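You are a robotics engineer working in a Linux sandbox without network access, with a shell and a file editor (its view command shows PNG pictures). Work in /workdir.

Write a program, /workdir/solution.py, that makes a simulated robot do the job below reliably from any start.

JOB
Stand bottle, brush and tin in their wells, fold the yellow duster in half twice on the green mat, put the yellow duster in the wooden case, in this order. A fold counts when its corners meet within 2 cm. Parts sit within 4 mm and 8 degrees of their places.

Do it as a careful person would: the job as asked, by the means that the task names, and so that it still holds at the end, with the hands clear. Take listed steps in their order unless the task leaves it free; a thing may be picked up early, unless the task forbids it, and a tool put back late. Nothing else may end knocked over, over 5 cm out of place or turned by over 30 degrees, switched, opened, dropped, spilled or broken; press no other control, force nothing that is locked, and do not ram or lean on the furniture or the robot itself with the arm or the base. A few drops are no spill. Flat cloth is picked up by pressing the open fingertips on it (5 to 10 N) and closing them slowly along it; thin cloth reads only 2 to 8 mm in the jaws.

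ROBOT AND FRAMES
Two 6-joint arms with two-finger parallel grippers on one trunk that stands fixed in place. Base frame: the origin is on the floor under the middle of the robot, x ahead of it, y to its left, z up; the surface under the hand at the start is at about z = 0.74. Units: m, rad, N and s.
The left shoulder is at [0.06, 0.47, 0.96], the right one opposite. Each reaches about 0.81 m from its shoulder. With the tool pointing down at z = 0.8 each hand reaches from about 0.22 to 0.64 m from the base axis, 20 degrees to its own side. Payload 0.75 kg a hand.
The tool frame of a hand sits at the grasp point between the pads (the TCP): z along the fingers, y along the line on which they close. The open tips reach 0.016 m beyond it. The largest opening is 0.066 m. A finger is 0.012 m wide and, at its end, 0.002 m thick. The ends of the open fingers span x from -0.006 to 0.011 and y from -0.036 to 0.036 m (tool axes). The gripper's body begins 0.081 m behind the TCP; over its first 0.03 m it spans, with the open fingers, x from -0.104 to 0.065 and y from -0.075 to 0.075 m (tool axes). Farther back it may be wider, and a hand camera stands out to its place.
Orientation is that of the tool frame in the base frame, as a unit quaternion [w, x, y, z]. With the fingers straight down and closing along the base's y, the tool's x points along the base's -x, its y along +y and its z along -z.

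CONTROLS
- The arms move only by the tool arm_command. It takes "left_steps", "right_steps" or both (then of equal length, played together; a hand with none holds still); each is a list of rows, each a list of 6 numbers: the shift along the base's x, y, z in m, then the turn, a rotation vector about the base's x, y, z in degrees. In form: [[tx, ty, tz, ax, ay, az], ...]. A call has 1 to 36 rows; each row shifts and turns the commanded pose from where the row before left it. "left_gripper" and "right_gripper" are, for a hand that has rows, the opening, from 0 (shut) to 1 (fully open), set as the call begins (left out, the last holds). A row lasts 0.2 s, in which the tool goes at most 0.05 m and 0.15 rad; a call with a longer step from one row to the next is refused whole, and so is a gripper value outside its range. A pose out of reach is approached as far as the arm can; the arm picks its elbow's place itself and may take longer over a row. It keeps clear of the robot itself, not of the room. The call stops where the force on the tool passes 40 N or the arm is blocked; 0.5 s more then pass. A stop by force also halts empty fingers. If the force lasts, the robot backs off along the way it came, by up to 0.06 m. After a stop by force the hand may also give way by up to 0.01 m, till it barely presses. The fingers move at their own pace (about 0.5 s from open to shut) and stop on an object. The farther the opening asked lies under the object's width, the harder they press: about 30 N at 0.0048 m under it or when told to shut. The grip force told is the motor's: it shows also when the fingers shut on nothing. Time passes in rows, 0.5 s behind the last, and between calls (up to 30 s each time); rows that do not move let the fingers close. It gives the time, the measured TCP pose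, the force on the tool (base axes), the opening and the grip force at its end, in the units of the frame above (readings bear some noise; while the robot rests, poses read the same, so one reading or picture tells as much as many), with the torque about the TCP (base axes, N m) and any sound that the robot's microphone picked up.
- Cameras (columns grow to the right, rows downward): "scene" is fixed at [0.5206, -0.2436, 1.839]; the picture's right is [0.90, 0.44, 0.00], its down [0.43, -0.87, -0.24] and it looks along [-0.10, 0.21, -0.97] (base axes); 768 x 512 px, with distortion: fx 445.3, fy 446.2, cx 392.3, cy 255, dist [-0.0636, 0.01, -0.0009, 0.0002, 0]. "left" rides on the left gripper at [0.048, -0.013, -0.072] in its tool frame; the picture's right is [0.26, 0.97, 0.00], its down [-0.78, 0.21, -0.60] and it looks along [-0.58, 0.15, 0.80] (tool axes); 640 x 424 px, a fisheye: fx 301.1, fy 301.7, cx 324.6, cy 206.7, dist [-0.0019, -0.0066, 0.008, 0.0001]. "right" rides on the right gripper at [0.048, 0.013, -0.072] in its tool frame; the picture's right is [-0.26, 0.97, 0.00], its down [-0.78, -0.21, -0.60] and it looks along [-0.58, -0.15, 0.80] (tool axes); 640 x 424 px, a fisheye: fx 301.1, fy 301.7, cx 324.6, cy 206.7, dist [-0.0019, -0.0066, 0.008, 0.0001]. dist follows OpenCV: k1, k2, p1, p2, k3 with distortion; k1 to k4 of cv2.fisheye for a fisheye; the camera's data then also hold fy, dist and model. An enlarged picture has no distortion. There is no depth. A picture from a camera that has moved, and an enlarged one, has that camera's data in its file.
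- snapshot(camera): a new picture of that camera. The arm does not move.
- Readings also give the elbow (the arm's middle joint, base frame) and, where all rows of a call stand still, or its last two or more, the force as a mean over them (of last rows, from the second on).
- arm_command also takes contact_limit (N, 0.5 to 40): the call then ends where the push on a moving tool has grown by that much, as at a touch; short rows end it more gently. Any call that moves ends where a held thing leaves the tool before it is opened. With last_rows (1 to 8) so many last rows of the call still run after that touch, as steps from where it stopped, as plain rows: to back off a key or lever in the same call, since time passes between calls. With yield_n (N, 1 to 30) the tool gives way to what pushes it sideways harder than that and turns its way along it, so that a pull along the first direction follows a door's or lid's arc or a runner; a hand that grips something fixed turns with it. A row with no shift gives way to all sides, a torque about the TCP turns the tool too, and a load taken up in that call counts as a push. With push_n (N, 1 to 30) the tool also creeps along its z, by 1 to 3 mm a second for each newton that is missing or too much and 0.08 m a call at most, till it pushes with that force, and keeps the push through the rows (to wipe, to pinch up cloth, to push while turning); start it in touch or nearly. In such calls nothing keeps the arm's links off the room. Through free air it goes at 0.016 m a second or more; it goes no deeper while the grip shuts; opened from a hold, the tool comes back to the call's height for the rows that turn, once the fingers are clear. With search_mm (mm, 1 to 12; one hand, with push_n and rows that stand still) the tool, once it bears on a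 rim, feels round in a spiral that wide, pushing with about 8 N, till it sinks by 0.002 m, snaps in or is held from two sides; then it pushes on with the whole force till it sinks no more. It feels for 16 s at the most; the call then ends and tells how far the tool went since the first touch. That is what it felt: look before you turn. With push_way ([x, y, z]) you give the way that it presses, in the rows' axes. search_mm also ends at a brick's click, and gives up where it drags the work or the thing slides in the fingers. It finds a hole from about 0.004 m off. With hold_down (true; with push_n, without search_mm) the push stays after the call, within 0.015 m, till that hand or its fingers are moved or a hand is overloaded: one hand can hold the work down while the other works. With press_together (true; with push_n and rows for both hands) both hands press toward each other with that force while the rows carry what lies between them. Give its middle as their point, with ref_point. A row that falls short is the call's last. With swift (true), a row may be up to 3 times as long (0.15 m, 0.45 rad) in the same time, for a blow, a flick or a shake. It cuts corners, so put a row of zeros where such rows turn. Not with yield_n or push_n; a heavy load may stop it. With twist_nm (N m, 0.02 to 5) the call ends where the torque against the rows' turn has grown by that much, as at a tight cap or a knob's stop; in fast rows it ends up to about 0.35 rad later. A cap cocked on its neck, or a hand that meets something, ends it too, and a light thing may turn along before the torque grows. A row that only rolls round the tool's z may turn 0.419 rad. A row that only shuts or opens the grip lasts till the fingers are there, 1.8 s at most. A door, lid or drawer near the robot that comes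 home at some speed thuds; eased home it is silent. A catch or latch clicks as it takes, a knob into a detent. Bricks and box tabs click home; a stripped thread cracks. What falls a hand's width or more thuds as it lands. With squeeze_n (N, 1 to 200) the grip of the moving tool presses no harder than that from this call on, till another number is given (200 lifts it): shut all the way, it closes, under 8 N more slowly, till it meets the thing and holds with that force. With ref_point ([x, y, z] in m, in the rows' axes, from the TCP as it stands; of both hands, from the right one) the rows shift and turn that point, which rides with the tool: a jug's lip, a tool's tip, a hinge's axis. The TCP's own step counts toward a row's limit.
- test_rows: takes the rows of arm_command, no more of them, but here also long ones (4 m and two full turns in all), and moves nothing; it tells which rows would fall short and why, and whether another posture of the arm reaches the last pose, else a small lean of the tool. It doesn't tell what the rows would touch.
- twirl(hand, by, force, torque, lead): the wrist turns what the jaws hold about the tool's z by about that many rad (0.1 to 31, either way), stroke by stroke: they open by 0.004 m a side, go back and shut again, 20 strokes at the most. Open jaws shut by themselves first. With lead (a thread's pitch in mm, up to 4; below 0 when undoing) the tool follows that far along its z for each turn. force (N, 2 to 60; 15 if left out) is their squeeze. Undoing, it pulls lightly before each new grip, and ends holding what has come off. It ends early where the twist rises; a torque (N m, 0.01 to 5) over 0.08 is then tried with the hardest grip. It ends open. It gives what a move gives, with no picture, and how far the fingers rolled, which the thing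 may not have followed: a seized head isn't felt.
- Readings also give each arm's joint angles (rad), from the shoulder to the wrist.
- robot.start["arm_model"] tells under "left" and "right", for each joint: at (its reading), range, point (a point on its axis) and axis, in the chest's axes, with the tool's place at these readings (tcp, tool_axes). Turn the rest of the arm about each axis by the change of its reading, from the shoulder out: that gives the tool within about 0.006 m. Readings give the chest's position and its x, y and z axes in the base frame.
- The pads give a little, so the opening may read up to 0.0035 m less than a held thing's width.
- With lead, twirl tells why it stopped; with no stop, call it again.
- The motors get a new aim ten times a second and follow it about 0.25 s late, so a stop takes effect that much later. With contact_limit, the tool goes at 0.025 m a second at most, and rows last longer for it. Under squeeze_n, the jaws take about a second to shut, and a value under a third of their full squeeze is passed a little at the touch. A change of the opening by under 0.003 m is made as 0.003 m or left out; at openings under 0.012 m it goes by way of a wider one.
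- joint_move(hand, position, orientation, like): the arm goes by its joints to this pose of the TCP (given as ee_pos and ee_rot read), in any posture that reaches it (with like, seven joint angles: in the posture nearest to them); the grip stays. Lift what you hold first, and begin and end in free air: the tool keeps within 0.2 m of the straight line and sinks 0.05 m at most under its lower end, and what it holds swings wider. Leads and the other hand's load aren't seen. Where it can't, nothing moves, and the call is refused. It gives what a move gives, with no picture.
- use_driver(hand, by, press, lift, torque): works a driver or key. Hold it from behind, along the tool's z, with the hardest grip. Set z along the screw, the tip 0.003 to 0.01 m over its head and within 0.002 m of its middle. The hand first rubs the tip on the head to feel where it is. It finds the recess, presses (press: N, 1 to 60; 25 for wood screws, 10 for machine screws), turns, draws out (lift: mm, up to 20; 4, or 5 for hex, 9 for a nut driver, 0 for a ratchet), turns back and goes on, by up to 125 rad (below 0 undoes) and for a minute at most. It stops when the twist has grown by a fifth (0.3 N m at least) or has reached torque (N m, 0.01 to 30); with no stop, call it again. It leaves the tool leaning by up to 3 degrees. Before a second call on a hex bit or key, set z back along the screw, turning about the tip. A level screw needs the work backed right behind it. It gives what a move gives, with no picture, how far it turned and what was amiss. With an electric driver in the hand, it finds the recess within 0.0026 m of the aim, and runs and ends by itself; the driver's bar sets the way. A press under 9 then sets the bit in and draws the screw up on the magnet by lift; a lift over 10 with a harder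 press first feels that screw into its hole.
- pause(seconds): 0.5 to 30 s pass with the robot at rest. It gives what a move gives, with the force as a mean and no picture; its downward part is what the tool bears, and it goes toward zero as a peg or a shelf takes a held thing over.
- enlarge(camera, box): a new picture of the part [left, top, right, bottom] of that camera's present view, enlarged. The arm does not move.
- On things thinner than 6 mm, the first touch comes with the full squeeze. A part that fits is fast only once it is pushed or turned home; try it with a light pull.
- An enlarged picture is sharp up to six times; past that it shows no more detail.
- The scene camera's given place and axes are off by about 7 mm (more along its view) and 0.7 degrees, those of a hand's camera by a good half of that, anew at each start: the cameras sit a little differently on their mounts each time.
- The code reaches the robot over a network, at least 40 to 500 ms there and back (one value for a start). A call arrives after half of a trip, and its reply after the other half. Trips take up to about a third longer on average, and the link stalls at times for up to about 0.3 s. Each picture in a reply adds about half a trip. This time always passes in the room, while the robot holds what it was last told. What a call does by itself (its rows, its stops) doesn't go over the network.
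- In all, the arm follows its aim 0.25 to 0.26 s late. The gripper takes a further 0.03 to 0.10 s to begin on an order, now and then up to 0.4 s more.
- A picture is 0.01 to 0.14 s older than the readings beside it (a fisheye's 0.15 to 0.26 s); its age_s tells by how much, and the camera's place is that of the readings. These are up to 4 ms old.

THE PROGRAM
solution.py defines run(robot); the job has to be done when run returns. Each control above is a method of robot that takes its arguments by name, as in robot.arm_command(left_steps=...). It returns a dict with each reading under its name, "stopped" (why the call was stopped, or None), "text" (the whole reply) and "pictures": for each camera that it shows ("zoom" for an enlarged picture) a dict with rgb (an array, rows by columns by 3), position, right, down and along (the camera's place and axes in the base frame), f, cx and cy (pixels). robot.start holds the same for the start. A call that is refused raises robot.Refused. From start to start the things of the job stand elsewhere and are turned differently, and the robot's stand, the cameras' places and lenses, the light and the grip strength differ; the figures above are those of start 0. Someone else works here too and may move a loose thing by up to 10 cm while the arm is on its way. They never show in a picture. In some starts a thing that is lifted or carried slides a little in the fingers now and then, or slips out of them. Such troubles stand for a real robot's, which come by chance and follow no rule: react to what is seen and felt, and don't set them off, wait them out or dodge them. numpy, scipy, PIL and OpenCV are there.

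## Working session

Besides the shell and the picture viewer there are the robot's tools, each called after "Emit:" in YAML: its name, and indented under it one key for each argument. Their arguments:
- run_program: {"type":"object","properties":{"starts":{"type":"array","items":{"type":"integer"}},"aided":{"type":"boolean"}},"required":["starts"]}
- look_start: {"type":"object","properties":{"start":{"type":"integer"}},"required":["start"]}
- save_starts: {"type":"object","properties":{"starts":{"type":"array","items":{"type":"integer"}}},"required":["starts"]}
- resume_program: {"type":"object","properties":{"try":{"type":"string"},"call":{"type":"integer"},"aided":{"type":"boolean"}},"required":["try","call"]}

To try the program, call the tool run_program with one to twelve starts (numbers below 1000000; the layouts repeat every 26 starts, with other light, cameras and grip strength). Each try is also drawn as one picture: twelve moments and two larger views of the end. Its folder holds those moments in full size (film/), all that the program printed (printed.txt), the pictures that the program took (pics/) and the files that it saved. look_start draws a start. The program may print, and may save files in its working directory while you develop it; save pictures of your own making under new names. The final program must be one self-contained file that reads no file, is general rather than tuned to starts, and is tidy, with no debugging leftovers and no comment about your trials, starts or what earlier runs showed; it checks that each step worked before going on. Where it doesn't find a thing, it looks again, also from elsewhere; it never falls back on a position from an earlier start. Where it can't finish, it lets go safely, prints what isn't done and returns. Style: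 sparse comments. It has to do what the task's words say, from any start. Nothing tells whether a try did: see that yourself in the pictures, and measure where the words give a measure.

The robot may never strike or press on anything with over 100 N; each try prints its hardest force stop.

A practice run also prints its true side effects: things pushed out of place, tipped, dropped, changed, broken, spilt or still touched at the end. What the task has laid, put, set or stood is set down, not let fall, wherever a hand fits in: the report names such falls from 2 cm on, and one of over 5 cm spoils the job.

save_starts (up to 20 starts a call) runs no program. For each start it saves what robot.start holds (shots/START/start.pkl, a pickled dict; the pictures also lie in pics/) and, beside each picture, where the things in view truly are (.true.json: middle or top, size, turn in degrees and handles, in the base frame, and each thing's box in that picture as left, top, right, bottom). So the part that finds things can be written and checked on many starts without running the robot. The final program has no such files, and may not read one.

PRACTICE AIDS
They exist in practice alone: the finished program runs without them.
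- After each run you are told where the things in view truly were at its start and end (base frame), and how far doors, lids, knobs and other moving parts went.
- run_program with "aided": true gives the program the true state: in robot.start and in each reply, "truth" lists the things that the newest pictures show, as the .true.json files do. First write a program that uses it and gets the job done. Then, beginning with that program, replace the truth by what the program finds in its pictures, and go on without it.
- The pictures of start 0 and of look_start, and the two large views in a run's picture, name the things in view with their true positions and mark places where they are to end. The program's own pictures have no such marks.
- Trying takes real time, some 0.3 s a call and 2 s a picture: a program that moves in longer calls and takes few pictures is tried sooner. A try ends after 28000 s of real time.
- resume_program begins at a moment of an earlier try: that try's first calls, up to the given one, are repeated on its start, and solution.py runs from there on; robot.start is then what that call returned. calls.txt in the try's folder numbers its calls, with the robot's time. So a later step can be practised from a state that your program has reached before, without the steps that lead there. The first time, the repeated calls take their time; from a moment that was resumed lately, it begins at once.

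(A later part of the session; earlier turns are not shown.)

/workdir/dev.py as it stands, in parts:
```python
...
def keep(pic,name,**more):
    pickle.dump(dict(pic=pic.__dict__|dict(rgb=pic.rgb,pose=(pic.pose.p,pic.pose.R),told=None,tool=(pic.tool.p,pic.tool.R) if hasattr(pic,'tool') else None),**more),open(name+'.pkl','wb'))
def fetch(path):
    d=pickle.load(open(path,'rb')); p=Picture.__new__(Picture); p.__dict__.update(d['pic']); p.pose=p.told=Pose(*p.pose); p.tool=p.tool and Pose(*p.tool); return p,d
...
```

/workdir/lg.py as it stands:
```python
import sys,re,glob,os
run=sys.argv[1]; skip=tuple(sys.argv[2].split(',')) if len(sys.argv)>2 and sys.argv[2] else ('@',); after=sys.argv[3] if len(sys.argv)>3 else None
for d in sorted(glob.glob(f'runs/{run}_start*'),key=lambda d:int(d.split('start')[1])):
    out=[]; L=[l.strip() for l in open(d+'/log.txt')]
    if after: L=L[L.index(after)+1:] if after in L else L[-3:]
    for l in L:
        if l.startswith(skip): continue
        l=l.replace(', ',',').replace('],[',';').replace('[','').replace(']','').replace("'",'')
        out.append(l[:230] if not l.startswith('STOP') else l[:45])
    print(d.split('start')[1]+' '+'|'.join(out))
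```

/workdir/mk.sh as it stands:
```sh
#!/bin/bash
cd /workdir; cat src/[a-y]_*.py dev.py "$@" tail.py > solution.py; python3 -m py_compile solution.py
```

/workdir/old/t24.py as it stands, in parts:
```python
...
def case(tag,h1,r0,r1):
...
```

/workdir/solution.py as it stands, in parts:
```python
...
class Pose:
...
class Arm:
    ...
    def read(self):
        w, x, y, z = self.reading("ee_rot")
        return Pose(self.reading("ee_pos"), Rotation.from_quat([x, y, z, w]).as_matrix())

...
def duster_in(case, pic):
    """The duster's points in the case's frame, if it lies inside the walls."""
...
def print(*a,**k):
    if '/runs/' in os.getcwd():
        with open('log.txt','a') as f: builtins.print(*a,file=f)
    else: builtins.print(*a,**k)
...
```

Emit:
run_program:
  starts: [24,8,25,35,10,14,49,7,44,41,13,30]
  aided: true

```text
start 24: the program ran to its end; ended at 59 s after 29 calls; force stops 0; side effects: none; picture: runs/126_start24/film.png
truly, at the start (base frame, m): fluid bottle middle [0.459, 0.168, 0.782], turned -23.0 degrees; record brush middle [0.287, 0.098, 0.759], turned 39.0 degrees; putty tin middle [0.569, 0.225, 0.757], turned 11.0 degrees; yellow duster middle [0.531, -0.314, 0.74], its own corners [[0.424, -0.145, 0.741], [0.379, -0.431, 0.741], [0.629, -0.476, 0.741], [0.674, -0.19, 0.743]], 100% lying open; green mat top [0.435, -0.13, 0.74], turned 90.0 degrees; wooden case top [0.496, 0.01, 0.745], turned -90.0 degrees; wooden case middle [0.525, 0.01, 0.755], turned -90.0 degrees
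truly, at the end (base frame, m): fluid bottle middle [0.459, 0.168, 0.782], turned -23.0 degrees; record brush middle [0.287, 0.098, 0.759], turned 39.0 degrees; putty tin middle [0.569, 0.225, 0.757], turned 11.0 degrees; yellow duster middle [0.531, -0.314, 0.74], its own corners [[0.424, -0.145, 0.741], [0.379, -0.431, 0.741], [0.629, -0.476, 0.741], [0.674, -0.19, 0.743]], 100% lying open; green mat top [0.435, -0.13, 0.74], turned 90.0 degrees; wooden case top [0.496, 0.01, 0.745], turned -90.0 degrees; switch spacer middle [0.475, -0.768, 0.807], turned -90.0 degrees; switch spacer middle [0.475, -0.768, 0.783], turned -90.0 degrees; green wafer middle [0.475, -0.8, 0.795], turned -90.0 degrees; switch spacer middle [0.475, -0.832, 0.807], turned -90.0 degrees; scrap tray middle [0.49, -0.6, 0.752], turned -90.0 degrees; selector base middle [0.475, -0.8, 0.8], turned -90.0 degrees

start 8: the program ran to its end; ended at 52 s after 29 calls; force stops 0; side effects: none; picture: runs/126_start8/film.png
truly, at the start (base frame, m): fluid bottle middle [0.702, 0.256, 0.782], turned 22.0 degrees; record brush middle [0.578, 0.409, 0.759], turned -168.0 degrees; putty tin middle [0.467, 0.426, 0.757], turned 88.0 degrees; yellow duster middle [0.501, -0.119, 0.74], its own corners [[0.337, -0.006, 0.741], [0.408, -0.287, 0.741], [0.655, -0.23, 0.741], [0.584, 0.051, 0.743]], 100% lying open; green mat top [0.435, 0.07, 0.74], turned 90.0 degrees; wooden case top [0.496, 0.21, 0.745], turned -90.0 degrees; wooden case middle [0.525, 0.21, 0.755], turned -90.0 degrees
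truly, at the end (base frame, m): fluid bottle middle [0.702, 0.256, 0.782], turned 22.0 degrees; record brush middle [0.578, 0.409, 0.759], turned -168.0 degrees; putty tin middle [0.467, 0.426, 0.757], turned 88.0 degrees; yellow duster middle [0.501, -0.119, 0.74], its own corners [[0.337, -0.006, 0.741], [0.408, -0.287, 0.741], [0.655, -0.23, 0.741], [0.584, 0.051, 0.743]], 100% lying open; green mat top [0.435, 0.07, 0.74], turned 90.0 degrees; wooden case top [0.496, 0.21, 0.745], turned -90.0 degrees; switch spacer middle [0.475, -0.632, 0.807], turned -90.0 degrees; green wafer middle [0.475, -0.6, 0.795], turned -90.0 degrees; switch spacer middle [0.475, -0.632, 0.783], turned -90.0 degrees; selector base middle [0.475, -0.6, 0.8], turned -90.0 degrees; new wafer middle [0.45, -0.795, 0.765], turned -90.0 degrees; scale plate middle [0.545, -0.795, 0.764], turned -90.0 degrees; parking board middle [0.55, -0.795, 0.751], turned -90.0 degrees; scrap tray middle [0.49, -0.4, 0.752], turned -90.0 degrees

start 25: the program ran to its end; ended at 52 s after 29 calls; force stops 0; side effects: none; picture: runs/126_start25/film.png
truly, at the start (base frame, m): fluid bottle middle [0.533, 0.261, 0.782], turned -79.0 degrees; record brush middle [0.616, 0.282, 0.759], turned -165.0 degrees; putty tin middle [0.344, 0.197, 0.757], turned 70.0 degrees; yellow duster middle [0.529, -0.255, 0.74], its own corners [[0.381, -0.123, 0.741], [0.416, -0.41, 0.741], [0.668, -0.384, 0.741], [0.633, -0.097, 0.743]], 100% lying open; green mat top [0.435, -0.03, 0.74], turned 90.0 degrees; wooden case top [0.496, 0.11, 0.745], turned -90.0 degrees; wooden case middle [0.525, 0.11, 0.755], turned -90.0 degrees; scrap tray middle [0.49, -0.5, 0.752], turned -90.0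 degrees
truly, at the end (base frame, m): fluid bottle middle [0.533, 0.261, 0.782], turned -79.0 degrees; record brush middle [0.616, 0.282, 0.759], turned -165.0 degrees; putty tin middle [0.344, 0.197, 0.757], turned 70.0 degrees; yellow duster middle [0.529, -0.255, 0.74], its own corners [[0.381, -0.123, 0.741], [0.416, -0.41, 0.741], [0.668, -0.384, 0.741], [0.633, -0.097, 0.743]], 100% lying open; green mat top [0.435, -0.03, 0.74], turned 90.0 degrees; wooden case top [0.496, 0.11, 0.745], turned -90.0 degrees; switch spacer middle [0.475, -0.668, 0.807], turned -90.0 degrees; switch spacer middle [0.475, -0.732, 0.807], turned -90.0 degrees; green wafer middle [0.475, -0.7, 0.795], turned -90.0 degrees; switch spacer middle [0.475, -0.668, 0.783], turned -90.0 degrees; selector base middle [0.475, -0.7, 0.8], turned -90.0 degrees; new wafer middle [0.45, -0.895, 0.765], turned -90.0 degrees; scrap tray middle [0.49, -0.5, 0.752], turned -90.0 degrees

start 35: the program ran to its end; ended at 69 s after 29 calls; force stops 0; side effects: none; picture: runs/126_start35/film.png
truly, at the start (base frame, m): fluid bottle middle [0.639, 0.258, 0.782], turned -30.0 degrees; record brush middle [0.511, 0.292, 0.759], turned 8.0 degrees; putty tin middle [0.322, 0.157, 0.757], turned -118.0 degrees; yellow duster middle [0.52, -0.242, 0.74], its own corners [[0.366, -0.116, 0.741], [0.414, -0.401, 0.741], [0.665, -0.365, 0.741], [0.617, -0.08, 0.743]], 100% lying open; green mat top [0.435, -0.03, 0.74], turned 90.0 degrees; wooden case top [0.496, 0.11, 0.745], turned -90.0 degrees
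truly, at the end (base frame, m): fluid bottle middle [0.639, 0.258, 0.782], turned -30.0 degrees; record brush middle [0.511, 0.292, 0.759], turned 8.0 degrees; putty tin middle [0.322, 0.157, 0.757], turned -118.0 degrees; yellow duster middle [0.52, -0.242, 0.74], its own corners [[0.366, -0.116, 0.741], [0.414, -0.401, 0.741], [0.665, -0.365, 0.741], [0.617, -0.08, 0.743]], 100% lying open; green mat top [0.435, -0.03, 0.74], turned 90.0 degrees; wooden case top [0.496, 0.11, 0.745], turned -90.0 degrees; switch spacer middle [0.475, -0.668, 0.807], turned -90.0 degrees; switch spacer middle [0.475, -0.732, 0.807], turned -90.0 degrees; green wafer middle [0.475, -0.7, 0.795], turned -90.0 degrees; switch spacer middle [0.475, -0.668, 0.783], turned -90.0 degrees; selector base middle [0.475, -0.7, 0.8], turned -90.0 degrees; scrap tray middle [0.49, -0.5, 0.752], turned -90.0 degrees; new wafer middle [0.45, -0.895, 0.765], turned -90.0 degrees; burnt wafer middle [0.61, -0.71, 0.743], turned -98.0 degrees; scale plate middle [0.545, -0.895, 0.764], turned -90.0 degrees

start 10: the program ran to its end; ended at 57 s after 29 calls; force stops 0; side effects: none; picture: runs/126_start10/film.png
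truly, at the start (base frame, m): fluid bottle middle [0.644, 0.43, 0.782], turned 54.0 degrees; record brush middle [0.479, 0.422, 0.759], turned 15.0 degrees; putty tin middle [0.575, 0.385, 0.757], turned -39.0 degrees; yellow duster middle [0.55, -0.104, 0.74], its own corners [[0.44, 0.063, 0.741], [0.401, -0.224, 0.741], [0.651, -0.264, 0.741], [0.691, 0.022, 0.743]], 100% lying open; green mat top [0.435, 0.07, 0.74], turned 90.0 degrees; wooden case top [0.496, 0.21, 0.745], turned -90.0 degrees; wooden case middle [0.525, 0.21, 0.755], turned -90.0 degrees
truly, at the end (base frame, m): fluid bottle middle [0.644, 0.43, 0.782], turned 54.0 degrees; record brush middle [0.479, 0.422, 0.759], turned 15.0 degrees; putty tin middle [0.575, 0.385, 0.757], turned -39.0 degrees; yellow duster middle [0.55, -0.104, 0.74], its own corners [[0.44, 0.063, 0.741], [0.401, -0.224, 0.741], [0.651, -0.264, 0.741], [0.691, 0.022, 0.743]], 100% lying open; green mat top [0.435, 0.07, 0.74], turned 90.0 degrees; wooden case top [0.496, 0.21, 0.745], turned -90.0 degrees; switch spacer middle [0.475, -0.632, 0.807], turned -90.0 degrees; green wafer middle [0.475, -0.6, 0.795], turned -90.0 degrees; switch spacer middle [0.475, -0.568, 0.807], turned -90.0 degrees; switch spacer middle [0.475, -0.568, 0.783], turned -90.0 degrees; new wafer middle [0.45, -0.795, 0.765], turned -90.0 degrees; selector base middle [0.475, -0.6, 0.8], turned -90.0 degrees; scale plate middle [0.545, -0.795, 0.764], turned -90.0 degrees; parking board middle [0.55, -0.795, 0.751], turned -90.0 degrees

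start 14: the program ran to its end; ended at 59 s after 29 calls; force stops 0; side effects: none; picture: runs/126_start14/film.png
truly, at the start (base frame, m): fluid bottle middle [0.555, 0.272, 0.782], turned -86.0 degrees; record brush middle [0.319, 0.129, 0.759], turned -114.0 degrees; putty tin middle [0.406, 0.213, 0.757], turned -65.0 degrees; yellow duster middle [0.464, -0.269, 0.74], its own corners [[0.341, -0.111, 0.741], [0.325, -0.4, 0.741], [0.578, -0.42, 0.741], [0.594, -0.132, 0.743]], 100% lying open; green mat top [0.435, -0.08, 0.74], turned 90.0 degrees; wooden case top [0.496, 0.06, 0.745], turned -90.0 degrees; wooden case middle [0.525, 0.06, 0.755], turned -90.0 degrees
truly, at the end (base frame, m): fluid bottle middle [0.555, 0.272, 0.782], turned -86.0 degrees; record brush middle [0.319, 0.129, 0.759], turned -114.0 degrees; putty tin middle [0.406, 0.213, 0.757], turned -65.0 degrees; yellow duster middle [0.464, -0.269, 0.74], its own corners [[0.341, -0.111, 0.741], [0.325, -0.4, 0.741], [0.578, -0.42, 0.741], [0.594, -0.132, 0.743]], 100% lying open; green mat top [0.435, -0.08, 0.74], turned 90.0 degrees; wooden case top [0.496, 0.06, 0.745], turned -90.0 degrees; switch spacer middle [0.475, -0.718, 0.807], turned -90.0 degrees; green wafer middle [0.475, -0.75, 0.795], turned -90.0 degrees; switch spacer middle [0.475, -0.718, 0.783], turned -90.0 degrees; switch spacer middle [0.475, -0.782, 0.807], turned -90.0 degrees; selector base middle [0.475, -0.75, 0.8], turned -90.0 degrees; scrap tray middle [0.49, -0.55, 0.752], turned -90.0 degrees; new wafer middle [0.45, -0.945, 0.765], turned -90.0 degrees

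start 49: the program ran to its end; ended at 60 s after 29 calls; force stops 0; side effects: none; picture: runs/126_start49/film.png
truly, at the start (base frame, m): fluid bottle middle [0.687, 0.397, 0.782], turned -106.0 degrees; record brush middle [0.599, 0.39, 0.759], turned 67.0 degrees; putty tin middle [0.378, 0.309, 0.757], turned 149.0 degrees; yellow duster middle [0.565, -0.105, 0.74], its own corners [[0.42, 0.031, 0.741], [0.448, -0.257, 0.741], [0.701, -0.238, 0.741], [0.673, 0.05, 0.743]], 100% lying open; green mat top [0.485, 0.07, 0.74], turned 90.0 degrees; wooden case top [0.546, 0.21, 0.745], turned -90.0 degrees; wooden case middle [0.575, 0.21, 0.755], turned -90.0 degrees
truly, at the end (base frame, m): fluid bottle middle [0.687, 0.397, 0.782], turned -106.0 degrees; record brush middle [0.599, 0.39, 0.759], turned 67.0 degrees; putty tin middle [0.378, 0.309, 0.757], turned 149.0 degrees; yellow duster middle [0.565, -0.105, 0.74], its own corners [[0.42, 0.031, 0.741], [0.448, -0.257, 0.741], [0.701, -0.238, 0.741], [0.673, 0.05, 0.743]], 100% lying open; green mat top [0.485, 0.07, 0.74], turned 90.0 degrees; wooden case top [0.546, 0.21, 0.745], turned -90.0 degrees; switch spacer middle [0.525, -0.632, 0.807], turned -90.0 degrees; green wafer middle [0.525, -0.6, 0.795], turned -90.0 degrees; switch spacer middle [0.525, -0.632, 0.783], turned -90.0 degrees; new wafer middle [0.5, -0.795, 0.765], turned -90.0 degrees; selector base middle [0.525, -0.6, 0.8], turned -90.0 degrees

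start 7: the program ran to its end; ended at 55 s after 29 calls; force stops 0; side effects: none; picture: runs/126_start7/film.png
truly, at the start (base frame, m): fluid bottle middle [0.598, 0.258, 0.782], turned -57.0 degrees; record brush middle [0.428, 0.308, 0.759], turned -35.0 degrees; putty tin middle [0.57, 0.319, 0.757], turned -83.0 degrees; yellow duster middle [0.516, -0.206, 0.74], its own corners [[0.422, -0.03, 0.741], [0.356, -0.311, 0.741], [0.602, -0.375, 0.741], [0.668, -0.093, 0.743]], 100% lying open; green mat top [0.435, -0.03, 0.74], turned 90.0 degrees; wooden case top [0.496, 0.11, 0.745], turned -90.0 degrees; wooden case middle [0.525, 0.11, 0.755], turned -90.0 degrees
truly, at the end (base frame, m): fluid bottle middle [0.598, 0.258, 0.782], turned -57.0 degrees; record brush middle [0.428, 0.308, 0.759], turned -35.0 degrees; putty tin middle [0.57, 0.319, 0.757], turned -83.0 degrees; yellow duster middle [0.516, -0.206, 0.74], its own corners [[0.422, -0.03, 0.741], [0.356, -0.311, 0.741], [0.602, -0.375, 0.741], [0.668, -0.093, 0.743]], 100% lying open; green mat top [0.435, -0.03, 0.74], turned 90.0 degrees; wooden case top [0.496, 0.11, 0.745], turned -90.0 degrees; switch spacer middle [0.475, -0.668, 0.807], turned -90.0 degrees; switch spacer middle [0.475, -0.732, 0.807], turned -90.0 degrees; green wafer middle [0.475, -0.7, 0.795], turned -90.0 degrees; switch spacer middle [0.475, -0.668, 0.783], turned -90.0 degrees; selector base middle [0.475, -0.7, 0.8], turned -90.0 degrees; scrap tray middle [0.49, -0.5, 0.752], turned -90.0 degrees; new wafer middle [0.45, -0.895, 0.765], turned -90.0 degrees

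start 44: the program ran to its end; ended at 55 s after 29 calls; force stops 0; side effects: none; picture: runs/126_start44/film.png
truly, at the start (base frame, m): fluid bottle middle [0.676, 0.212, 0.782], turned 67.0 degrees; record brush middle [0.582, 0.241, 0.759], turned 87.0 degrees; putty tin middle [0.292, 0.098, 0.757], turned -62.0 degrees; yellow duster middle [0.486, -0.209, 0.74], its own corners [[0.345, -0.069, 0.741], [0.365, -0.357, 0.741], [0.618, -0.346, 0.741], [0.598, -0.057, 0.743]], 100% lying open; green mat top [0.435, -0.08, 0.74], turned 90.0 degrees; wooden case top [0.496, 0.06, 0.745], turned -90.0 degrees; wooden case middle [0.525, 0.06, 0.755], turned -90.0 degrees
truly, at the end (base frame, m): fluid bottle middle [0.676, 0.212, 0.782], turned 67.0 degrees; record brush middle [0.582, 0.241, 0.759], turned 87.0 degrees; putty tin middle [0.292, 0.098, 0.757], turned -62.0 degrees; yellow duster middle [0.486, -0.209, 0.74], its own corners [[0.345, -0.069, 0.741], [0.365, -0.357, 0.741], [0.618, -0.346, 0.741], [0.598, -0.057, 0.743]], 100% lying open; green mat top [0.435, -0.08, 0.74], turned 90.0 degrees; wooden case top [0.496, 0.06, 0.745], turned -90.0 degrees; switch spacer middle [0.475, -0.718, 0.807], turned -90.0 degrees; green wafer middle [0.475, -0.75, 0.795], turned -90.0 degrees; switch spacer middle [0.475, -0.718, 0.783], turned -90.0 degrees; switch spacer middle [0.475, -0.782, 0.807], turned -90.0 degrees; selector base middle [0.475, -0.75, 0.8], turned -90.0 degrees; scrap tray middle [0.49, -0.55, 0.752], turned -90.0 degrees; new wafer middle [0.45, -0.945, 0.765], turned -90.0 degrees

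start 41: the program ran to its end; ended at 62 s after 29 calls; force stops 0; side effects: none; picture: runs/126_start41/film.png
truly, at the start (base frame, m): fluid bottle middle [0.659, 0.283, 0.782], turned -31.0 degrees; record brush middle [0.485, 0.309, 0.759], turned 45.0 degrees; putty tin middle [0.34, 0.224, 0.757], turned 174.0 degrees; yellow duster middle [0.473, -0.223, 0.74], its own corners [[0.306, -0.115, 0.741], [0.386, -0.393, 0.741], [0.631, -0.329, 0.741], [0.551, -0.051, 0.743]], 100% lying open; green mat top [0.435, -0.03, 0.74], turned 90.0 degrees; wooden case top [0.496, 0.11, 0.745], turned -90.0 degrees; wooden case middle [0.525, 0.11, 0.755], turned -90.0 degrees
truly, at the end (base frame, m): fluid bottle middle [0.659, 0.283, 0.782], turned -31.0 degrees; record brush middle [0.485, 0.309, 0.759], turned 45.0 degrees; putty tin middle [0.34, 0.224, 0.757], turned 174.0 degrees; yellow duster middle [0.473, -0.223, 0.74], its own corners [[0.306, -0.115, 0.741], [0.386, -0.393, 0.741], [0.631, -0.329, 0.741], [0.551, -0.051, 0.743]], 100% lying open; green mat top [0.435, -0.03, 0.74], turned 90.0 degrees; wooden case top [0.496, 0.11, 0.745], turned -90.0 degrees; switch spacer middle [0.475, -0.668, 0.807], turned -90.0 degrees; switch spacer middle [0.475, -0.732, 0.807], turned -90.0 degrees; green wafer middle [0.475, -0.7, 0.795], turned -90.0 degrees; switch spacer middle [0.475, -0.668, 0.783], turned -90.0 degrees; selector base middle [0.475, -0.7, 0.8], turned -90.0 degrees; scrap tray middle [0.49, -0.5, 0.752], turned -90.0 degrees; new wafer middle [0.45, -0.895, 0.765], turned -90.0 degrees

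start 13: the program ran to its end; ended at 67 s after 29 calls; force stops 0; side effects: none; picture: runs/126_start13/film.png
truly, at the start (base frame, m): fluid bottle middle [0.661, 0.303, 0.782], turned -94.0 degrees; record brush middle [0.467, 0.367, 0.759], turned -27.0 degrees; putty tin middle [0.346, 0.286, 0.757], turned -169.0 degrees; yellow duster middle [0.499, -0.167, 0.74], its own corners [[0.367, -0.018, 0.741], [0.369, -0.307, 0.741], [0.622, -0.31, 0.741], [0.62, -0.021, 0.743]], 100% lying open; green mat top [0.435, 0.02, 0.74], turned 90.0 degrees; wooden case top [0.496, 0.16, 0.745], turned -90.0 degrees; wooden case middle [0.525, 0.16, 0.755], turned -90.0 degrees
truly, at the end (base frame, m): fluid bottle middle [0.661, 0.303, 0.782], turned -94.0 degrees; record brush middle [0.467, 0.367, 0.759], turned -27.0 degrees; putty tin middle [0.346, 0.286, 0.757], turned -169.0 degrees; yellow duster middle [0.499, -0.167, 0.74], its own corners [[0.367, -0.018, 0.741], [0.369, -0.307, 0.741], [0.622, -0.31, 0.741], [0.62, -0.021, 0.743]], 100% lying open; green mat top [0.435, 0.02, 0.74], turned 90.0 degrees; wooden case top [0.496, 0.16, 0.745], turned -90.0 degrees; switch spacer middle [0.475, -0.682, 0.807], turned -90.0 degrees; switch spacer middle [0.475, -0.618, 0.807], turned -90.0 degrees; green wafer middle [0.475, -0.65, 0.795], turned -90.0 degrees; switch spacer middle [0.475, -0.618, 0.783], turned -90.0 degrees; selector base middle [0.475, -0.65, 0.8], turned -90.0 degrees; new wafer middle [0.45, -0.845, 0.765], turned -90.0 degrees; scrap tray middle [0.49, -0.45, 0.752], turned -90.0 degrees; scale plate middle [0.545, -0.845, 0.764], turned -90.0 degrees; parking board middle [0.55, -0.845, 0.751], turned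 -90.0 degrees

start 30: the program ran to its end; ended at 57 s after 29 calls; force stops 0; side effects: none; picture: runs/126_start30/film.png
truly, at the start (base frame, m): fluid bottle middle [0.692, 0.302, 0.782], turned 83.0 degrees; record brush middle [0.474, 0.324, 0.759], turned 152.0 degrees; putty tin middle [0.348, 0.301, 0.757], turned 133.0 degrees; yellow duster middle [0.549, -0.193, 0.74], its own corners [[0.381, -0.087, 0.741], [0.463, -0.364, 0.741], [0.708, -0.297, 0.741], [0.626, -0.02, 0.743]], 100% lying open; green mat top [0.435, -0.03, 0.74], turned 90.0 degrees; wooden case top [0.496, 0.11, 0.745], turned -90.0 degrees
truly, at the end (base frame, m): fluid bottle middle [0.692, 0.302, 0.782], turned 83.0 degrees; record brush middle [0.474, 0.324, 0.759], turned 152.0 degrees; putty tin middle [0.348, 0.301, 0.757], turned 133.0 degrees; yellow duster middle [0.549, -0.193, 0.74], its own corners [[0.381, -0.087, 0.741], [0.463, -0.364, 0.741], [0.708, -0.297, 0.741], [0.626, -0.02, 0.743]], 100% lying open; green mat top [0.435, -0.03, 0.74], turned 90.0 degrees; wooden case top [0.496, 0.11, 0.745], turned -90.0 degrees; switch spacer middle [0.475, -0.668, 0.807], turned -90.0 degrees; switch spacer middle [0.475, -0.732, 0.807], turned -90.0 degrees; green wafer middle [0.475, -0.7, 0.795], turned -90.0 degrees; switch spacer middle [0.475, -0.668, 0.783], turned -90.0 degrees; selector base middle [0.475, -0.7, 0.8], turned -90.0 degrees; scrap tray middle [0.49, -0.5, 0.752], turned -90.0 degrees; new wafer middle [0.45, -0.895, 0.765], turned -90.0 degrees; scale plate middle [0.545, -0.895, 0.764], turned -90.0 degrees
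```

```bash
cd /workdir && python3 lg.py 126 survey | head -3; cat > lint.py <<'E'
import ast,sys,builtins,symtable
src=open(sys.argv[1]).read(); top=symtable.symtable(src,'s','exec'); G={s.get_name() for s in top.get_symbols() if s.is_assigned() or s.is_imported() or s.is_namespace()}
def walk(t):
    for s in t.get_symbols():
        if s.is_global() and s.is_referenced() and s.get_name() not in G and not hasattr(builtins,s.get_name()): print('undefined',s.get_name(),'in',t.get_name())
        if t.get_type()=='function' and s.is_local() and s.is_assigned() and not s.is_referenced() and s.get_name()!='_' and not any(s.get_name() in [x.get_name() for x in c.get_symbols()] for c in t.get_children()) and len(sys.argv)>2: print('unused',s.get_name(),'in',t.get_name())
    for c in t.get_children(): walk(c)
walk(top)
if len(sys.argv)>2:
    import re,collections
    n=collections.Counter(re.findall(r'[A-Za-z_]\w*',src))
    for node in ast.walk(ast.parse(src)):
        if isinstance(node,(ast.FunctionDef,ast.ClassDef)) and n[node.name]<2: print('unused def',node.name)
    for g in G:
        if n[g]<2: print('unused global',g)
E
python3 lint.py solution.py
```

```text
7 case 0 0.94 822 0,0 0.1|EXC AttributeError("NoneType object has no attribute p") (job,2086),(locate,1710),(keep,2166)
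8 case 0 0.92 597 0,0 0.5|EXC AttributeError("NoneType object has no attribute p") (job,2086),(locate,1710),(keep,2166)
10 case 0 0.95 767 0,0 0.6|EXC AttributeError("NoneType object has no attribute p") (job,2086),(locate,1710),(keep,2166)
```

```bash
cd /workdir && sed -i "s/if hasattr(pic,'tool') else None/if getattr(pic,'tool',None) else None/" dev.py && ./mk.sh && python3 lint.py solution.py; grep -n "pic.tool\b" src/g_wells.py | head; cat > t23.py <<'E'
exec(open('base.py').read())
p,d=fetch('runs/125_start53/case.pkl'); c=Pose(*d['case']); os.chdir('/tmp'); cl=duster_in(c,p); print(cl.shape, np.percentile(cl[:, :2], [1, 99], axis=0))
p.tool=None; keep(p,'x')
E
python3 t23.py
```

```text
72:            low, high = (np.maximum(pic.tool.p - 0.2, AREA[0]), np.minimum(pic.tool.p + 0.25, AREA[1])) if pic.tool else AREA
73:            closer = lambda point: pic if pic.tool else rig.look(corners_of(point + UP * 0.04, 0.08 if upset else 0.06))
195:        pose, (x, y, z) = pic.tool @ hand.inv(), pic.tool.R.T
196:        turn = lambda axis: np.r_[np.cross(axis, pose.p - pic.tool.p), axis]
201:        return fit.pose.inv() @ pic.tool if fit.share > 0.45 else hand
230:        part.pose = pic.tool @ hand.inv()
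in case 19494 [-94, -72] [46, 73]
(19494, 3) [[-0.0942 -0.0717]
 [ 0.0456  0.0731]]
```

Emit:
run_program:
  starts: [24,8,25,35,10,14,49,7,44,41,13,30]
  aided: true

```text
start 24: the program ran to its end; ended at 566 s after 325 calls; force stops 2, the hardest at 40 N; side effects: none; picture: runs/127_start24/film.png
truly, at the start (base frame, m): fluid bottle middle [0.459, 0.168, 0.782], turned -23.0 degrees; record brush middle [0.287, 0.098, 0.759], turned 39.0 degrees; putty tin middle [0.569, 0.225, 0.757], turned 11.0 degrees; yellow duster middle [0.531, -0.314, 0.74], its own corners [[0.424, -0.145, 0.741], [0.379, -0.431, 0.741], [0.629, -0.476, 0.741], [0.674, -0.19, 0.743]], 100% lying open; green mat top [0.435, -0.13, 0.74], turned 90.0 degrees; wooden case top [0.496, 0.01, 0.745], turned -90.0 degrees; wooden case middle [0.525, 0.01, 0.755], turned -90.0 degrees
truly, at the end (base frame, m): fluid bottle middle [0.624, 0.091, 0.787], turned 54.0 degrees; record brush middle [0.625, 0.019, 0.764], turned 91.0 degrees; putty tin middle [0.628, -0.053, 0.762], turned -1.0 degrees; yellow duster middle [0.487, 0.009, 0.75], its own corners [[0.544, -0.07, 0.75], [0.539, -0.059, 0.752], [0.538, -0.058, 0.753], [0.55, -0.057, 0.746]], 28% lying open; green mat top [0.435, -0.13, 0.74], turned 90.0 degrees; wooden case top [0.498, 0.015, 0.745], turned -89.0 degrees; switch spacer middle [0.475, -0.768, 0.807], turned -90.0 degrees; switch spacer middle [0.475, -0.768, 0.783], turned -90.0 degrees; green wafer middle [0.475, -0.8, 0.795], turned -90.0 degrees; switch spacer middle [0.475, -0.832, 0.807], turned -90.0 degrees; scrap tray middle [0.49, -0.6, 0.752], turned -90.0 degrees; selector base middle [0.475, -0.8, 0.8], turned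 -90.0 degrees

start 8: the program ran to its end; ended at 424 s after 283 calls; force stops 1, the hardest at 40 N; side effects: none; picture: runs/127_start8/film.png
truly, at the start (base frame, m): fluid bottle middle [0.702, 0.256, 0.782], turned 22.0 degrees; record brush middle [0.578, 0.409, 0.759], turned -168.0 degrees; putty tin middle [0.467, 0.426, 0.757], turned 88.0 degrees; yellow duster middle [0.501, -0.119, 0.74], its own corners [[0.337, -0.006, 0.741], [0.408, -0.287, 0.741], [0.655, -0.23, 0.741], [0.584, 0.051, 0.743]], 100% lying open; green mat top [0.435, 0.07, 0.74], turned 90.0 degrees; wooden case top [0.496, 0.21, 0.745], turned -90.0 degrees; wooden case middle [0.525, 0.21, 0.755], turned -90.0 degrees
truly, at the end (base frame, m): fluid bottle middle [0.627, 0.284, 0.787], turned -7.0 degrees; record brush middle [0.628, 0.215, 0.764], turned -89.0 degrees; putty tin middle [0.63, 0.138, 0.762], turned 47.0 degrees; yellow duster middle [0.497, 0.199, 0.749], its own corners [[0.552, 0.125, 0.748], [0.553, 0.126, 0.756], [0.56, 0.14, 0.756], [0.561, 0.138, 0.746]], 27% lying open; green mat top [0.435, 0.07, 0.74], turned 90.0 degrees; wooden case top [0.5, 0.208, 0.745], turned -89.0 degrees; selector base middle [0.475, -0.6, 0.8], turned -90.0 degrees; new wafer middle [0.45, -0.795, 0.765], turned -90.0 degrees; scale plate middle [0.545, -0.795, 0.764], turned -90.0 degrees; parking board middle [0.55, -0.795, 0.751], turned -90.0 degrees; scrap tray middle [0.49, -0.4, 0.752], turned -90.0 degrees

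start 25: the program ran to its end; ended at 490 s after 319 calls; force stops 2, the hardest at 40 N; side effects: none; picture: runs/127_start25/film.png
truly, at the start (base frame, m): fluid bottle middle [0.533, 0.261, 0.782], turned -79.0 degrees; record brush middle [0.616, 0.282, 0.759], turned -165.0 degrees; putty tin middle [0.344, 0.197, 0.757], turned 70.0 degrees; yellow duster middle [0.529, -0.255, 0.74], its own corners [[0.381, -0.123, 0.741], [0.416, -0.41, 0.741], [0.668, -0.384, 0.741], [0.633, -0.097, 0.743]], 100% lying open; green mat top [0.435, -0.03, 0.74], turned 90.0 degrees; wooden case top [0.496, 0.11, 0.745], turned -90.0 degrees; wooden case middle [0.525, 0.11, 0.755], turned -90.0 degrees; scrap tray middle [0.49, -0.5, 0.752], turned -90.0 degrees
truly, at the end (base frame, m): fluid bottle middle [0.579, 0.314, 0.787], turned -55.0 degrees; record brush middle [0.619, 0.255, 0.764], turned 125.0 degrees; putty tin middle [0.662, 0.195, 0.762], turned 107.0 degrees; yellow duster middle [0.503, 0.182, 0.758], its own corners [[0.445, 0.246, 0.759], [0.554, 0.244, 0.764], [0.552, 0.29, 0.749], [0.541, 0.105, 0.746]], 32% lying open; green mat top [0.435, -0.03, 0.74], turned 90.0 degrees; wooden case top [0.516, 0.181, 0.745], turned -55.0 degrees; switch spacer middle [0.475, -0.668, 0.807], turned -90.0 degrees; switch spacer middle [0.475, -0.732, 0.807], turned -90.0 degrees; green wafer middle [0.475, -0.7, 0.795], turned -90.0 degrees; switch spacer middle [0.475, -0.668, 0.783], turned -90.0 degrees; selector base middle [0.475, -0.7, 0.8], turned -90.0 degrees; new wafer middle [0.45, -0.895, 0.765], turned -90.0 degrees; scrap tray middle [0.49, -0.5, 0.752], turned -90.0 degrees

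start 35: the program ran to its end; ended at 669 s after 337 calls; force stops 1, the hardest at 40 N; side effects: none; picture: runs/127_start35/film.png
truly, at the start (base frame, m): fluid bottle middle [0.639, 0.258, 0.782], turned -30.0 degrees; record brush middle [0.511, 0.292, 0.759], turned 8.0 degrees; putty tin middle [0.322, 0.157, 0.757], turned -118.0 degrees; yellow duster middle [0.52, -0.242, 0.74], its own corners [[0.366, -0.116, 0.741], [0.414, -0.401, 0.741], [0.665, -0.365, 0.741], [0.617, -0.08, 0.743]], 100% lying open; green mat top [0.435, -0.03, 0.74], turned 90.0 degrees; wooden case top [0.496, 0.11, 0.745], turned -90.0 degrees
truly, at the end (base frame, m): fluid bottle middle [0.628, 0.191, 0.787], turned -59.0 degrees; record brush middle [0.628, 0.118, 0.764], turned -89.0 degrees; putty tin middle [0.63, 0.043, 0.762], turned -10.0 degrees; yellow duster middle [0.484, 0.103, 0.749], its own corners [[0.544, 0.04, 0.75], [0.557, 0.047, 0.754], [0.554, 0.047, 0.754], [0.55, 0.047, 0.746]], 27% lying open; green mat top [0.435, -0.03, 0.74], turned 90.0 degrees; wooden case top [0.501, 0.113, 0.745], turned -88.0 degrees; switch spacer middle [0.475, -0.668, 0.807], turned -90.0 degrees; switch spacer middle [0.475, -0.732, 0.807], turned -90.0 degrees; green wafer middle [0.475, -0.7, 0.795], turned -90.0 degrees; switch spacer middle [0.475, -0.668, 0.783], turned -90.0 degrees; selector base middle [0.475, -0.7, 0.8], turned -90.0 degrees; scrap tray middle [0.49, -0.5, 0.752], turned -90.0 degrees; new wafer middle [0.45, -0.895, 0.765], turned -90.0 degrees; burnt wafer middle [0.61, -0.71, 0.743], turned -98.0 degrees; scale plate middle [0.545, -0.895, 0.764], turned -90.0 degrees

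start 10: the program ran to its end; ended at 530 s after 320 calls; force stops 1, the hardest at 40 N; side effects: none; picture: runs/127_start10/film.png
truly, at the start (base frame, m): fluid bottle middle [0.644, 0.43, 0.782], turned 54.0 degrees; record brush middle [0.479, 0.422, 0.759], turned 15.0 degrees; putty tin middle [0.575, 0.385, 0.757], turned -39.0 degrees; yellow duster middle [0.55, -0.104, 0.74], its own corners [[0.44, 0.063, 0.741], [0.401, -0.224, 0.741], [0.651, -0.264, 0.741], [0.691, 0.022, 0.743]], 100% lying open; green mat top [0.435, 0.07, 0.74], turned 90.0 degrees; wooden case top [0.496, 0.21, 0.745], turned -90.0 degrees; wooden case middle [0.525, 0.21, 0.755], turned -90.0 degrees
truly, at the end (base frame, m): fluid bottle middle [0.627, 0.289, 0.787], turned -3.0 degrees; record brush middle [0.629, 0.218, 0.764], turned -88.0 degrees; putty tin middle [0.631, 0.144, 0.762], turned 24.0 degrees; yellow duster middle [0.497, 0.206, 0.749], its own corners [[0.547, 0.133, 0.746], [0.559, 0.141, 0.754], [0.561, 0.142, 0.755], [0.56, 0.141, 0.746]], 27% lying open; green mat top [0.435, 0.07, 0.74], turned 90.0 degrees; wooden case top [0.501, 0.212, 0.745], turned -88.0 degrees; switch spacer middle [0.475, -0.632, 0.807], turned -90.0 degrees; green wafer middle [0.475, -0.6, 0.795], turned -90.0 degrees; switch spacer middle [0.475, -0.568, 0.807], turned -90.0 degrees; switch spacer middle [0.475, -0.568, 0.783], turned -90.0 degrees; new wafer middle [0.45, -0.795, 0.765], turned -90.0 degrees; selector base middle [0.475, -0.6, 0.8], turned -90.0 degrees; scale plate middle [0.545, -0.795, 0.764], turned -90.0 degrees; parking board middle [0.55, -0.795, 0.751], turned -90.0 degrees

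start 14: the program ran to its end; ended at 518 s after 300 calls; force stops 1, the hardest at 40 N; side effects: none; picture: runs/127_start14/film.png
truly, at the start (base frame, m): fluid bottle middle [0.555, 0.272, 0.782], turned -86.0 degrees; record brush middle [0.319, 0.129, 0.759], turned -114.0 degrees; putty tin middle [0.406, 0.213, 0.757], turned -65.0 degrees; yellow duster middle [0.464, -0.269, 0.74], its own corners [[0.341, -0.111, 0.741], [0.325, -0.4, 0.741], [0.578, -0.42, 0.741], [0.594, -0.132, 0.743]], 100% lying open; green mat top [0.435, -0.08, 0.74], turned 90.0 degrees; wooden case top [0.496, 0.06, 0.745], turned -90.0 degrees; wooden case middle [0.525, 0.06, 0.755], turned -90.0 degrees
truly, at the end (base frame, m): fluid bottle middle [0.623, 0.137, 0.787], turned -115.0 degrees; record brush middle [0.626, 0.066, 0.764], turned -89.0 degrees; putty tin middle [0.626, -0.007, 0.762], turned -51.0 degrees; yellow duster middle [0.488, 0.052, 0.749], its own corners [[0.536, -0.018, 0.746], [0.556, -0.027, 0.753], [0.586, 0.019, 0.746], [0.535, -0.001, 0.745]], 33% lying open; green mat top [0.435, -0.08, 0.74], turned 90.0 degrees; wooden case top [0.499, 0.062, 0.745], turned -89.0 degrees; switch spacer middle [0.475, -0.718, 0.807], turned -90.0 degrees; green wafer middle [0.475, -0.75, 0.795], turned -90.0 degrees; switch spacer middle [0.475, -0.718, 0.783], turned -90.0 degrees; switch spacer middle [0.475, -0.782, 0.807], turned -90.0 degrees; selector base middle [0.475, -0.75, 0.8], turned -90.0 degrees; scrap tray middle [0.49, -0.55, 0.752], turned -90.0 degrees

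start 49: the program ran to its end; ended at 375 s after 214 calls; force stops 0; side effects: none; picture: runs/127_start49/film.png
truly, at the start (base frame, m): fluid bottle middle [0.687, 0.397, 0.782], turned -106.0 degrees; record brush middle [0.599, 0.39, 0.759], turned 67.0 degrees; putty tin middle [0.378, 0.309, 0.757], turned 149.0 degrees; yellow duster middle [0.565, -0.105, 0.74], its own corners [[0.42, 0.031, 0.741], [0.448, -0.257, 0.741], [0.701, -0.238, 0.741], [0.673, 0.05, 0.743]], 100% lying open; green mat top [0.485, 0.07, 0.74], turned 90.0 degrees; wooden case top [0.546, 0.21, 0.745], turned -90.0 degrees; wooden case middle [0.575, 0.21, 0.755], turned -90.0 degrees
truly, at the end (base frame, m): fluid bottle middle [0.499, 0.582, 0.787], turned -153.0 degrees; record brush middle [0.496, 0.509, 0.764], turned -92.0 degrees; putty tin middle [0.492, 0.435, 0.762], turned 133.0 degrees; yellow duster middle [0.306, -0.645, 0.752], its own corners [[0.277, -0.603, 0.745], [0.177, -0.647, 0.732], [0.198, -0.682, 0.741], [0.406, -0.533, 0.741]], 34% lying open; green mat top [0.485, 0.07, 0.74], turned 90.0 degrees; wooden case top [0.368, 0.513, 0.745], turned -92.0 degrees; wooden case middle [0.397, 0.512, 0.755], turned -92.0 degrees; switch spacer middle [0.525, -0.632, 0.807], turned -90.0 degrees; switch spacer middle [0.525, -0.568, 0.807], turned -90.0 degrees; green wafer middle [0.525, -0.6, 0.795], turned -90.0 degrees; switch spacer middle [0.525, -0.568, 0.783], turned -90.0 degrees; new wafer middle [0.5, -0.795, 0.765], turned -90.0 degrees; selector base middle [0.525, -0.6, 0.8], turned -90.0 degrees

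start 7: the program ran to its end; ended at 457 s after 290 calls; force stops 1, the hardest at 40 N; side effects: none; picture: runs/127_start7/film.png
truly, at the start (base frame, m): fluid bottle middle [0.598, 0.258, 0.782], turned -57.0 degrees; record brush middle [0.428, 0.308, 0.759], turned -35.0 degrees; putty tin middle [0.57, 0.319, 0.757], turned -83.0 degrees; yellow duster middle [0.516, -0.206, 0.74], its own corners [[0.422, -0.03, 0.741], [0.356, -0.311, 0.741], [0.602, -0.375, 0.741], [0.668, -0.093, 0.743]], 100% lying open; green mat top [0.435, -0.03, 0.74], turned 90.0 degrees; wooden case top [0.496, 0.11, 0.745], turned -90.0 degrees; wooden case middle [0.525, 0.11, 0.755], turned -90.0 degrees
truly, at the end (base frame, m): fluid bottle middle [0.629, 0.191, 0.787], turned -86.0 degrees; record brush middle [0.631, 0.121, 0.764], turned -88.0 degrees; putty tin middle [0.632, 0.045, 0.762], turned -17.0 degrees; yellow duster middle [0.499, 0.102, 0.75], its own corners [[0.567, 0.029, 0.75], [0.561, 0.051, 0.75], [0.565, 0.054, 0.751], [0.562, 0.027, 0.746]], 27% lying open; green mat top [0.435, -0.03, 0.74], turned 90.0 degrees; wooden case top [0.504, 0.113, 0.745], turned -88.0 degrees; switch spacer middle [0.475, -0.668, 0.807], turned -90.0 degrees; switch spacer middle [0.475, -0.732, 0.807], turned -90.0 degrees; green wafer middle [0.475, -0.7, 0.795], turned -90.0 degrees; switch spacer middle [0.475, -0.668, 0.783], turned -90.0 degrees; selector base middle [0.475, -0.7, 0.8], turned -90.0 degrees; scrap tray middle [0.49, -0.5, 0.752], turned -90.0 degrees; new wafer middle [0.45, -0.895, 0.765], turned -90.0 degrees

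start 44: the program ran to its end; ended at 483 s after 295 calls; force stops 2, the hardest at 40 N; side effects: none; picture: runs/127_start44/film.png
truly, at the start (base frame, m): fluid bottle middle [0.676, 0.212, 0.782], turned 67.0 degrees; record brush middle [0.582, 0.241, 0.759], turned 87.0 degrees; putty tin middle [0.292, 0.098, 0.757], turned -62.0 degrees; yellow duster middle [0.486, -0.209, 0.74], its own corners [[0.345, -0.069, 0.741], [0.365, -0.357, 0.741], [0.618, -0.346, 0.741], [0.598, -0.057, 0.743]], 100% lying open; green mat top [0.435, -0.08, 0.74], turned 90.0 degrees; wooden case top [0.496, 0.06, 0.745], turned -90.0 degrees; wooden case middle [0.525, 0.06, 0.755], turned -90.0 degrees
truly, at the end (base frame, m): fluid bottle middle [0.626, 0.137, 0.787], turned -51.0 degrees; record brush middle [0.627, 0.067, 0.764], turned 91.0 degrees; putty tin middle [0.629, -0.008, 0.762], turned -121.0 degrees; yellow duster middle [0.504, 0.056, 0.749], its own corners [[0.566, -0.008, 0.749], [0.57, -0.007, 0.756], [0.564, -0.007, 0.754], [0.566, -0.007, 0.746]], 26% lying open; green mat top [0.435, -0.08, 0.74], turned 90.0 degrees; wooden case top [0.5, 0.061, 0.745], turned -89.0 degrees; switch spacer middle [0.475, -0.718, 0.807], turned -90.0 degrees; green wafer middle [0.475, -0.75, 0.795], turned -90.0 degrees; switch spacer middle [0.475, -0.718, 0.783], turned -90.0 degrees; switch spacer middle [0.475, -0.782, 0.807], turned -90.0 degrees; selector base middle [0.475, -0.75, 0.8], turned -90.0 degrees; scrap tray middle [0.49, -0.55, 0.752], turned -90.0 degrees

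start 41: the program ran to its end; ended at 522 s after 293 calls; force stops 1, the hardest at 40 N; side effects: none; picture: runs/127_start41/film.png
truly, at the start (base frame, m): fluid bottle middle [0.659, 0.283, 0.782], turned -31.0 degrees; record brush middle [0.485, 0.309, 0.759], turned 45.0 degrees; putty tin middle [0.34, 0.224, 0.757], turned 174.0 degrees; yellow duster middle [0.473, -0.223, 0.74], its own corners [[0.306, -0.115, 0.741], [0.386, -0.393, 0.741], [0.631, -0.329, 0.741], [0.551, -0.051, 0.743]], 100% lying open; green mat top [0.435, -0.03, 0.74], turned 90.0 degrees; wooden case top [0.496, 0.11, 0.745], turned -90.0 degrees; wooden case middle [0.525, 0.11, 0.755], turned -90.0 degrees
truly, at the end (base frame, m): fluid bottle middle [0.628, 0.188, 0.787], turned -57.0 degrees; record brush middle [0.628, 0.116, 0.764], turned -88.0 degrees; putty tin middle [0.63, 0.043, 0.762], turned 176.0 degrees; yellow duster middle [0.494, 0.11, 0.749], its own corners [[0.555, 0.048, 0.747], [0.559, 0.048, 0.753], [0.561, 0.048, 0.754], [0.557, 0.045, 0.746]], 27% lying open; green mat top [0.435, -0.03, 0.74], turned 90.0 degrees; wooden case top [0.501, 0.112, 0.745], turned -89.0 degrees; switch spacer middle [0.475, -0.668, 0.807], turned -90.0 degrees; switch spacer middle [0.475, -0.732, 0.807], turned -90.0 degrees; green wafer middle [0.475, -0.7, 0.795], turned -90.0 degrees; switch spacer middle [0.475, -0.668, 0.783], turned -90.0 degrees; selector base middle [0.475, -0.7, 0.8], turned -90.0 degrees; scrap tray middle [0.49, -0.5, 0.752], turned -90.0 degrees; new wafer middle [0.45, -0.895, 0.765], turned -90.0 degrees

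start 13: the program ran to its end; ended at 573 s after 294 calls; force stops 1, the hardest at 40 N; side effects: none; picture: runs/127_start13/film.png
truly, at the start (base frame, m): fluid bottle middle [0.661, 0.303, 0.782], turned -94.0 degrees; record brush middle [0.467, 0.367, 0.759], turned -27.0 degrees; putty tin middle [0.346, 0.286, 0.757], turned -169.0 degrees; yellow duster middle [0.499, -0.167, 0.74], its own corners [[0.367, -0.018, 0.741], [0.369, -0.307, 0.741], [0.622, -0.31, 0.741], [0.62, -0.021, 0.743]], 100% lying open; green mat top [0.435, 0.02, 0.74], turned 90.0 degrees; wooden case top [0.496, 0.16, 0.745], turned -90.0 degrees; wooden case middle [0.525, 0.16, 0.755], turned -90.0 degrees
truly, at the end (base frame, m): fluid bottle middle [0.625, 0.236, 0.787], turned 117.0 degrees; record brush middle [0.626, 0.164, 0.764], turned -88.0 degrees; putty tin middle [0.629, 0.09, 0.762], turned 179.0 degrees; yellow duster middle [0.502, 0.146, 0.748], its own corners [[0.551, 0.062, 0.751], [0.565, 0.072, 0.752], [0.568, 0.092, 0.753], [0.559, 0.085, 0.746]], 29% lying open; green mat top [0.435, 0.02, 0.74], turned 90.0 degrees; wooden case top [0.499, 0.16, 0.745], turned -89.0 degrees; switch spacer middle [0.475, -0.682, 0.807], turned -90.0 degrees; switch spacer middle [0.475, -0.618, 0.807], turned -90.0 degrees; green wafer middle [0.475, -0.65, 0.795], turned -90.0 degrees; switch spacer middle [0.475, -0.618, 0.783], turned -90.0 degrees; selector base middle [0.475, -0.65, 0.8], turned -90.0 degrees; new wafer middle [0.45, -0.845, 0.765], turned -90.0 degrees; scrap tray middle [0.49, -0.45, 0.752], turned -90.0 degrees; scale plate middle [0.545, -0.845, 0.764], turned -90.0 degrees; parking board middle [0.55, -0.845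, 0.751], turned -90.0 degrees

start 30: the program ran to its end; ended at 483 s after 289 calls; force stops 0; side effects: none; picture: runs/127_start30/film.png
truly, at the start (base frame, m): fluid bottle middle [0.692, 0.302, 0.782], turned 83.0 degrees; record brush middle [0.474, 0.324, 0.759], turned 152.0 degrees; putty tin middle [0.348, 0.301, 0.757], turned 133.0 degrees; yellow duster middle [0.549, -0.193, 0.74], its own corners [[0.381, -0.087, 0.741], [0.463, -0.364, 0.741], [0.708, -0.297, 0.741], [0.626, -0.02, 0.743]], 100% lying open; green mat top [0.435, -0.03, 0.74], turned 90.0 degrees; wooden case top [0.496, 0.11, 0.745], turned -90.0 degrees
truly, at the end (base frame, m): fluid bottle middle [0.616, 0.187, 0.787], turned -33.0 degrees; record brush middle [0.618, 0.115, 0.764], turned 92.0 degrees; putty tin middle [0.619, 0.042, 0.762], turned 121.0 degrees; yellow duster middle [0.502, 0.104, 0.75], its own corners [[0.552, 0.042, 0.75], [0.568, 0.058, 0.751], [0.586, 0.066, 0.746], [0.557, 0.043, 0.746]], 29% lying open; green mat top [0.435, -0.03, 0.74], turned 90.0 degrees; wooden case top [0.491, 0.11, 0.745], turned -89.0 degrees; switch spacer middle [0.475, -0.668, 0.807], turned -90.0 degrees; switch spacer middle [0.475, -0.732, 0.807], turned -90.0 degrees; green wafer middle [0.475, -0.7, 0.795], turned -90.0 degrees; switch spacer middle [0.475, -0.668, 0.783], turned -90.0 degrees; selector base middle [0.475, -0.7, 0.8], turned -90.0 degrees; scrap tray middle [0.49, -0.5, 0.752], turned -90.0 degrees; new wafer middle [0.45, -0.895, 0.765], turned -90.0 degrees; scale plate middle [0.545, -0.895, 0.764], turned -90.0 degrees
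```

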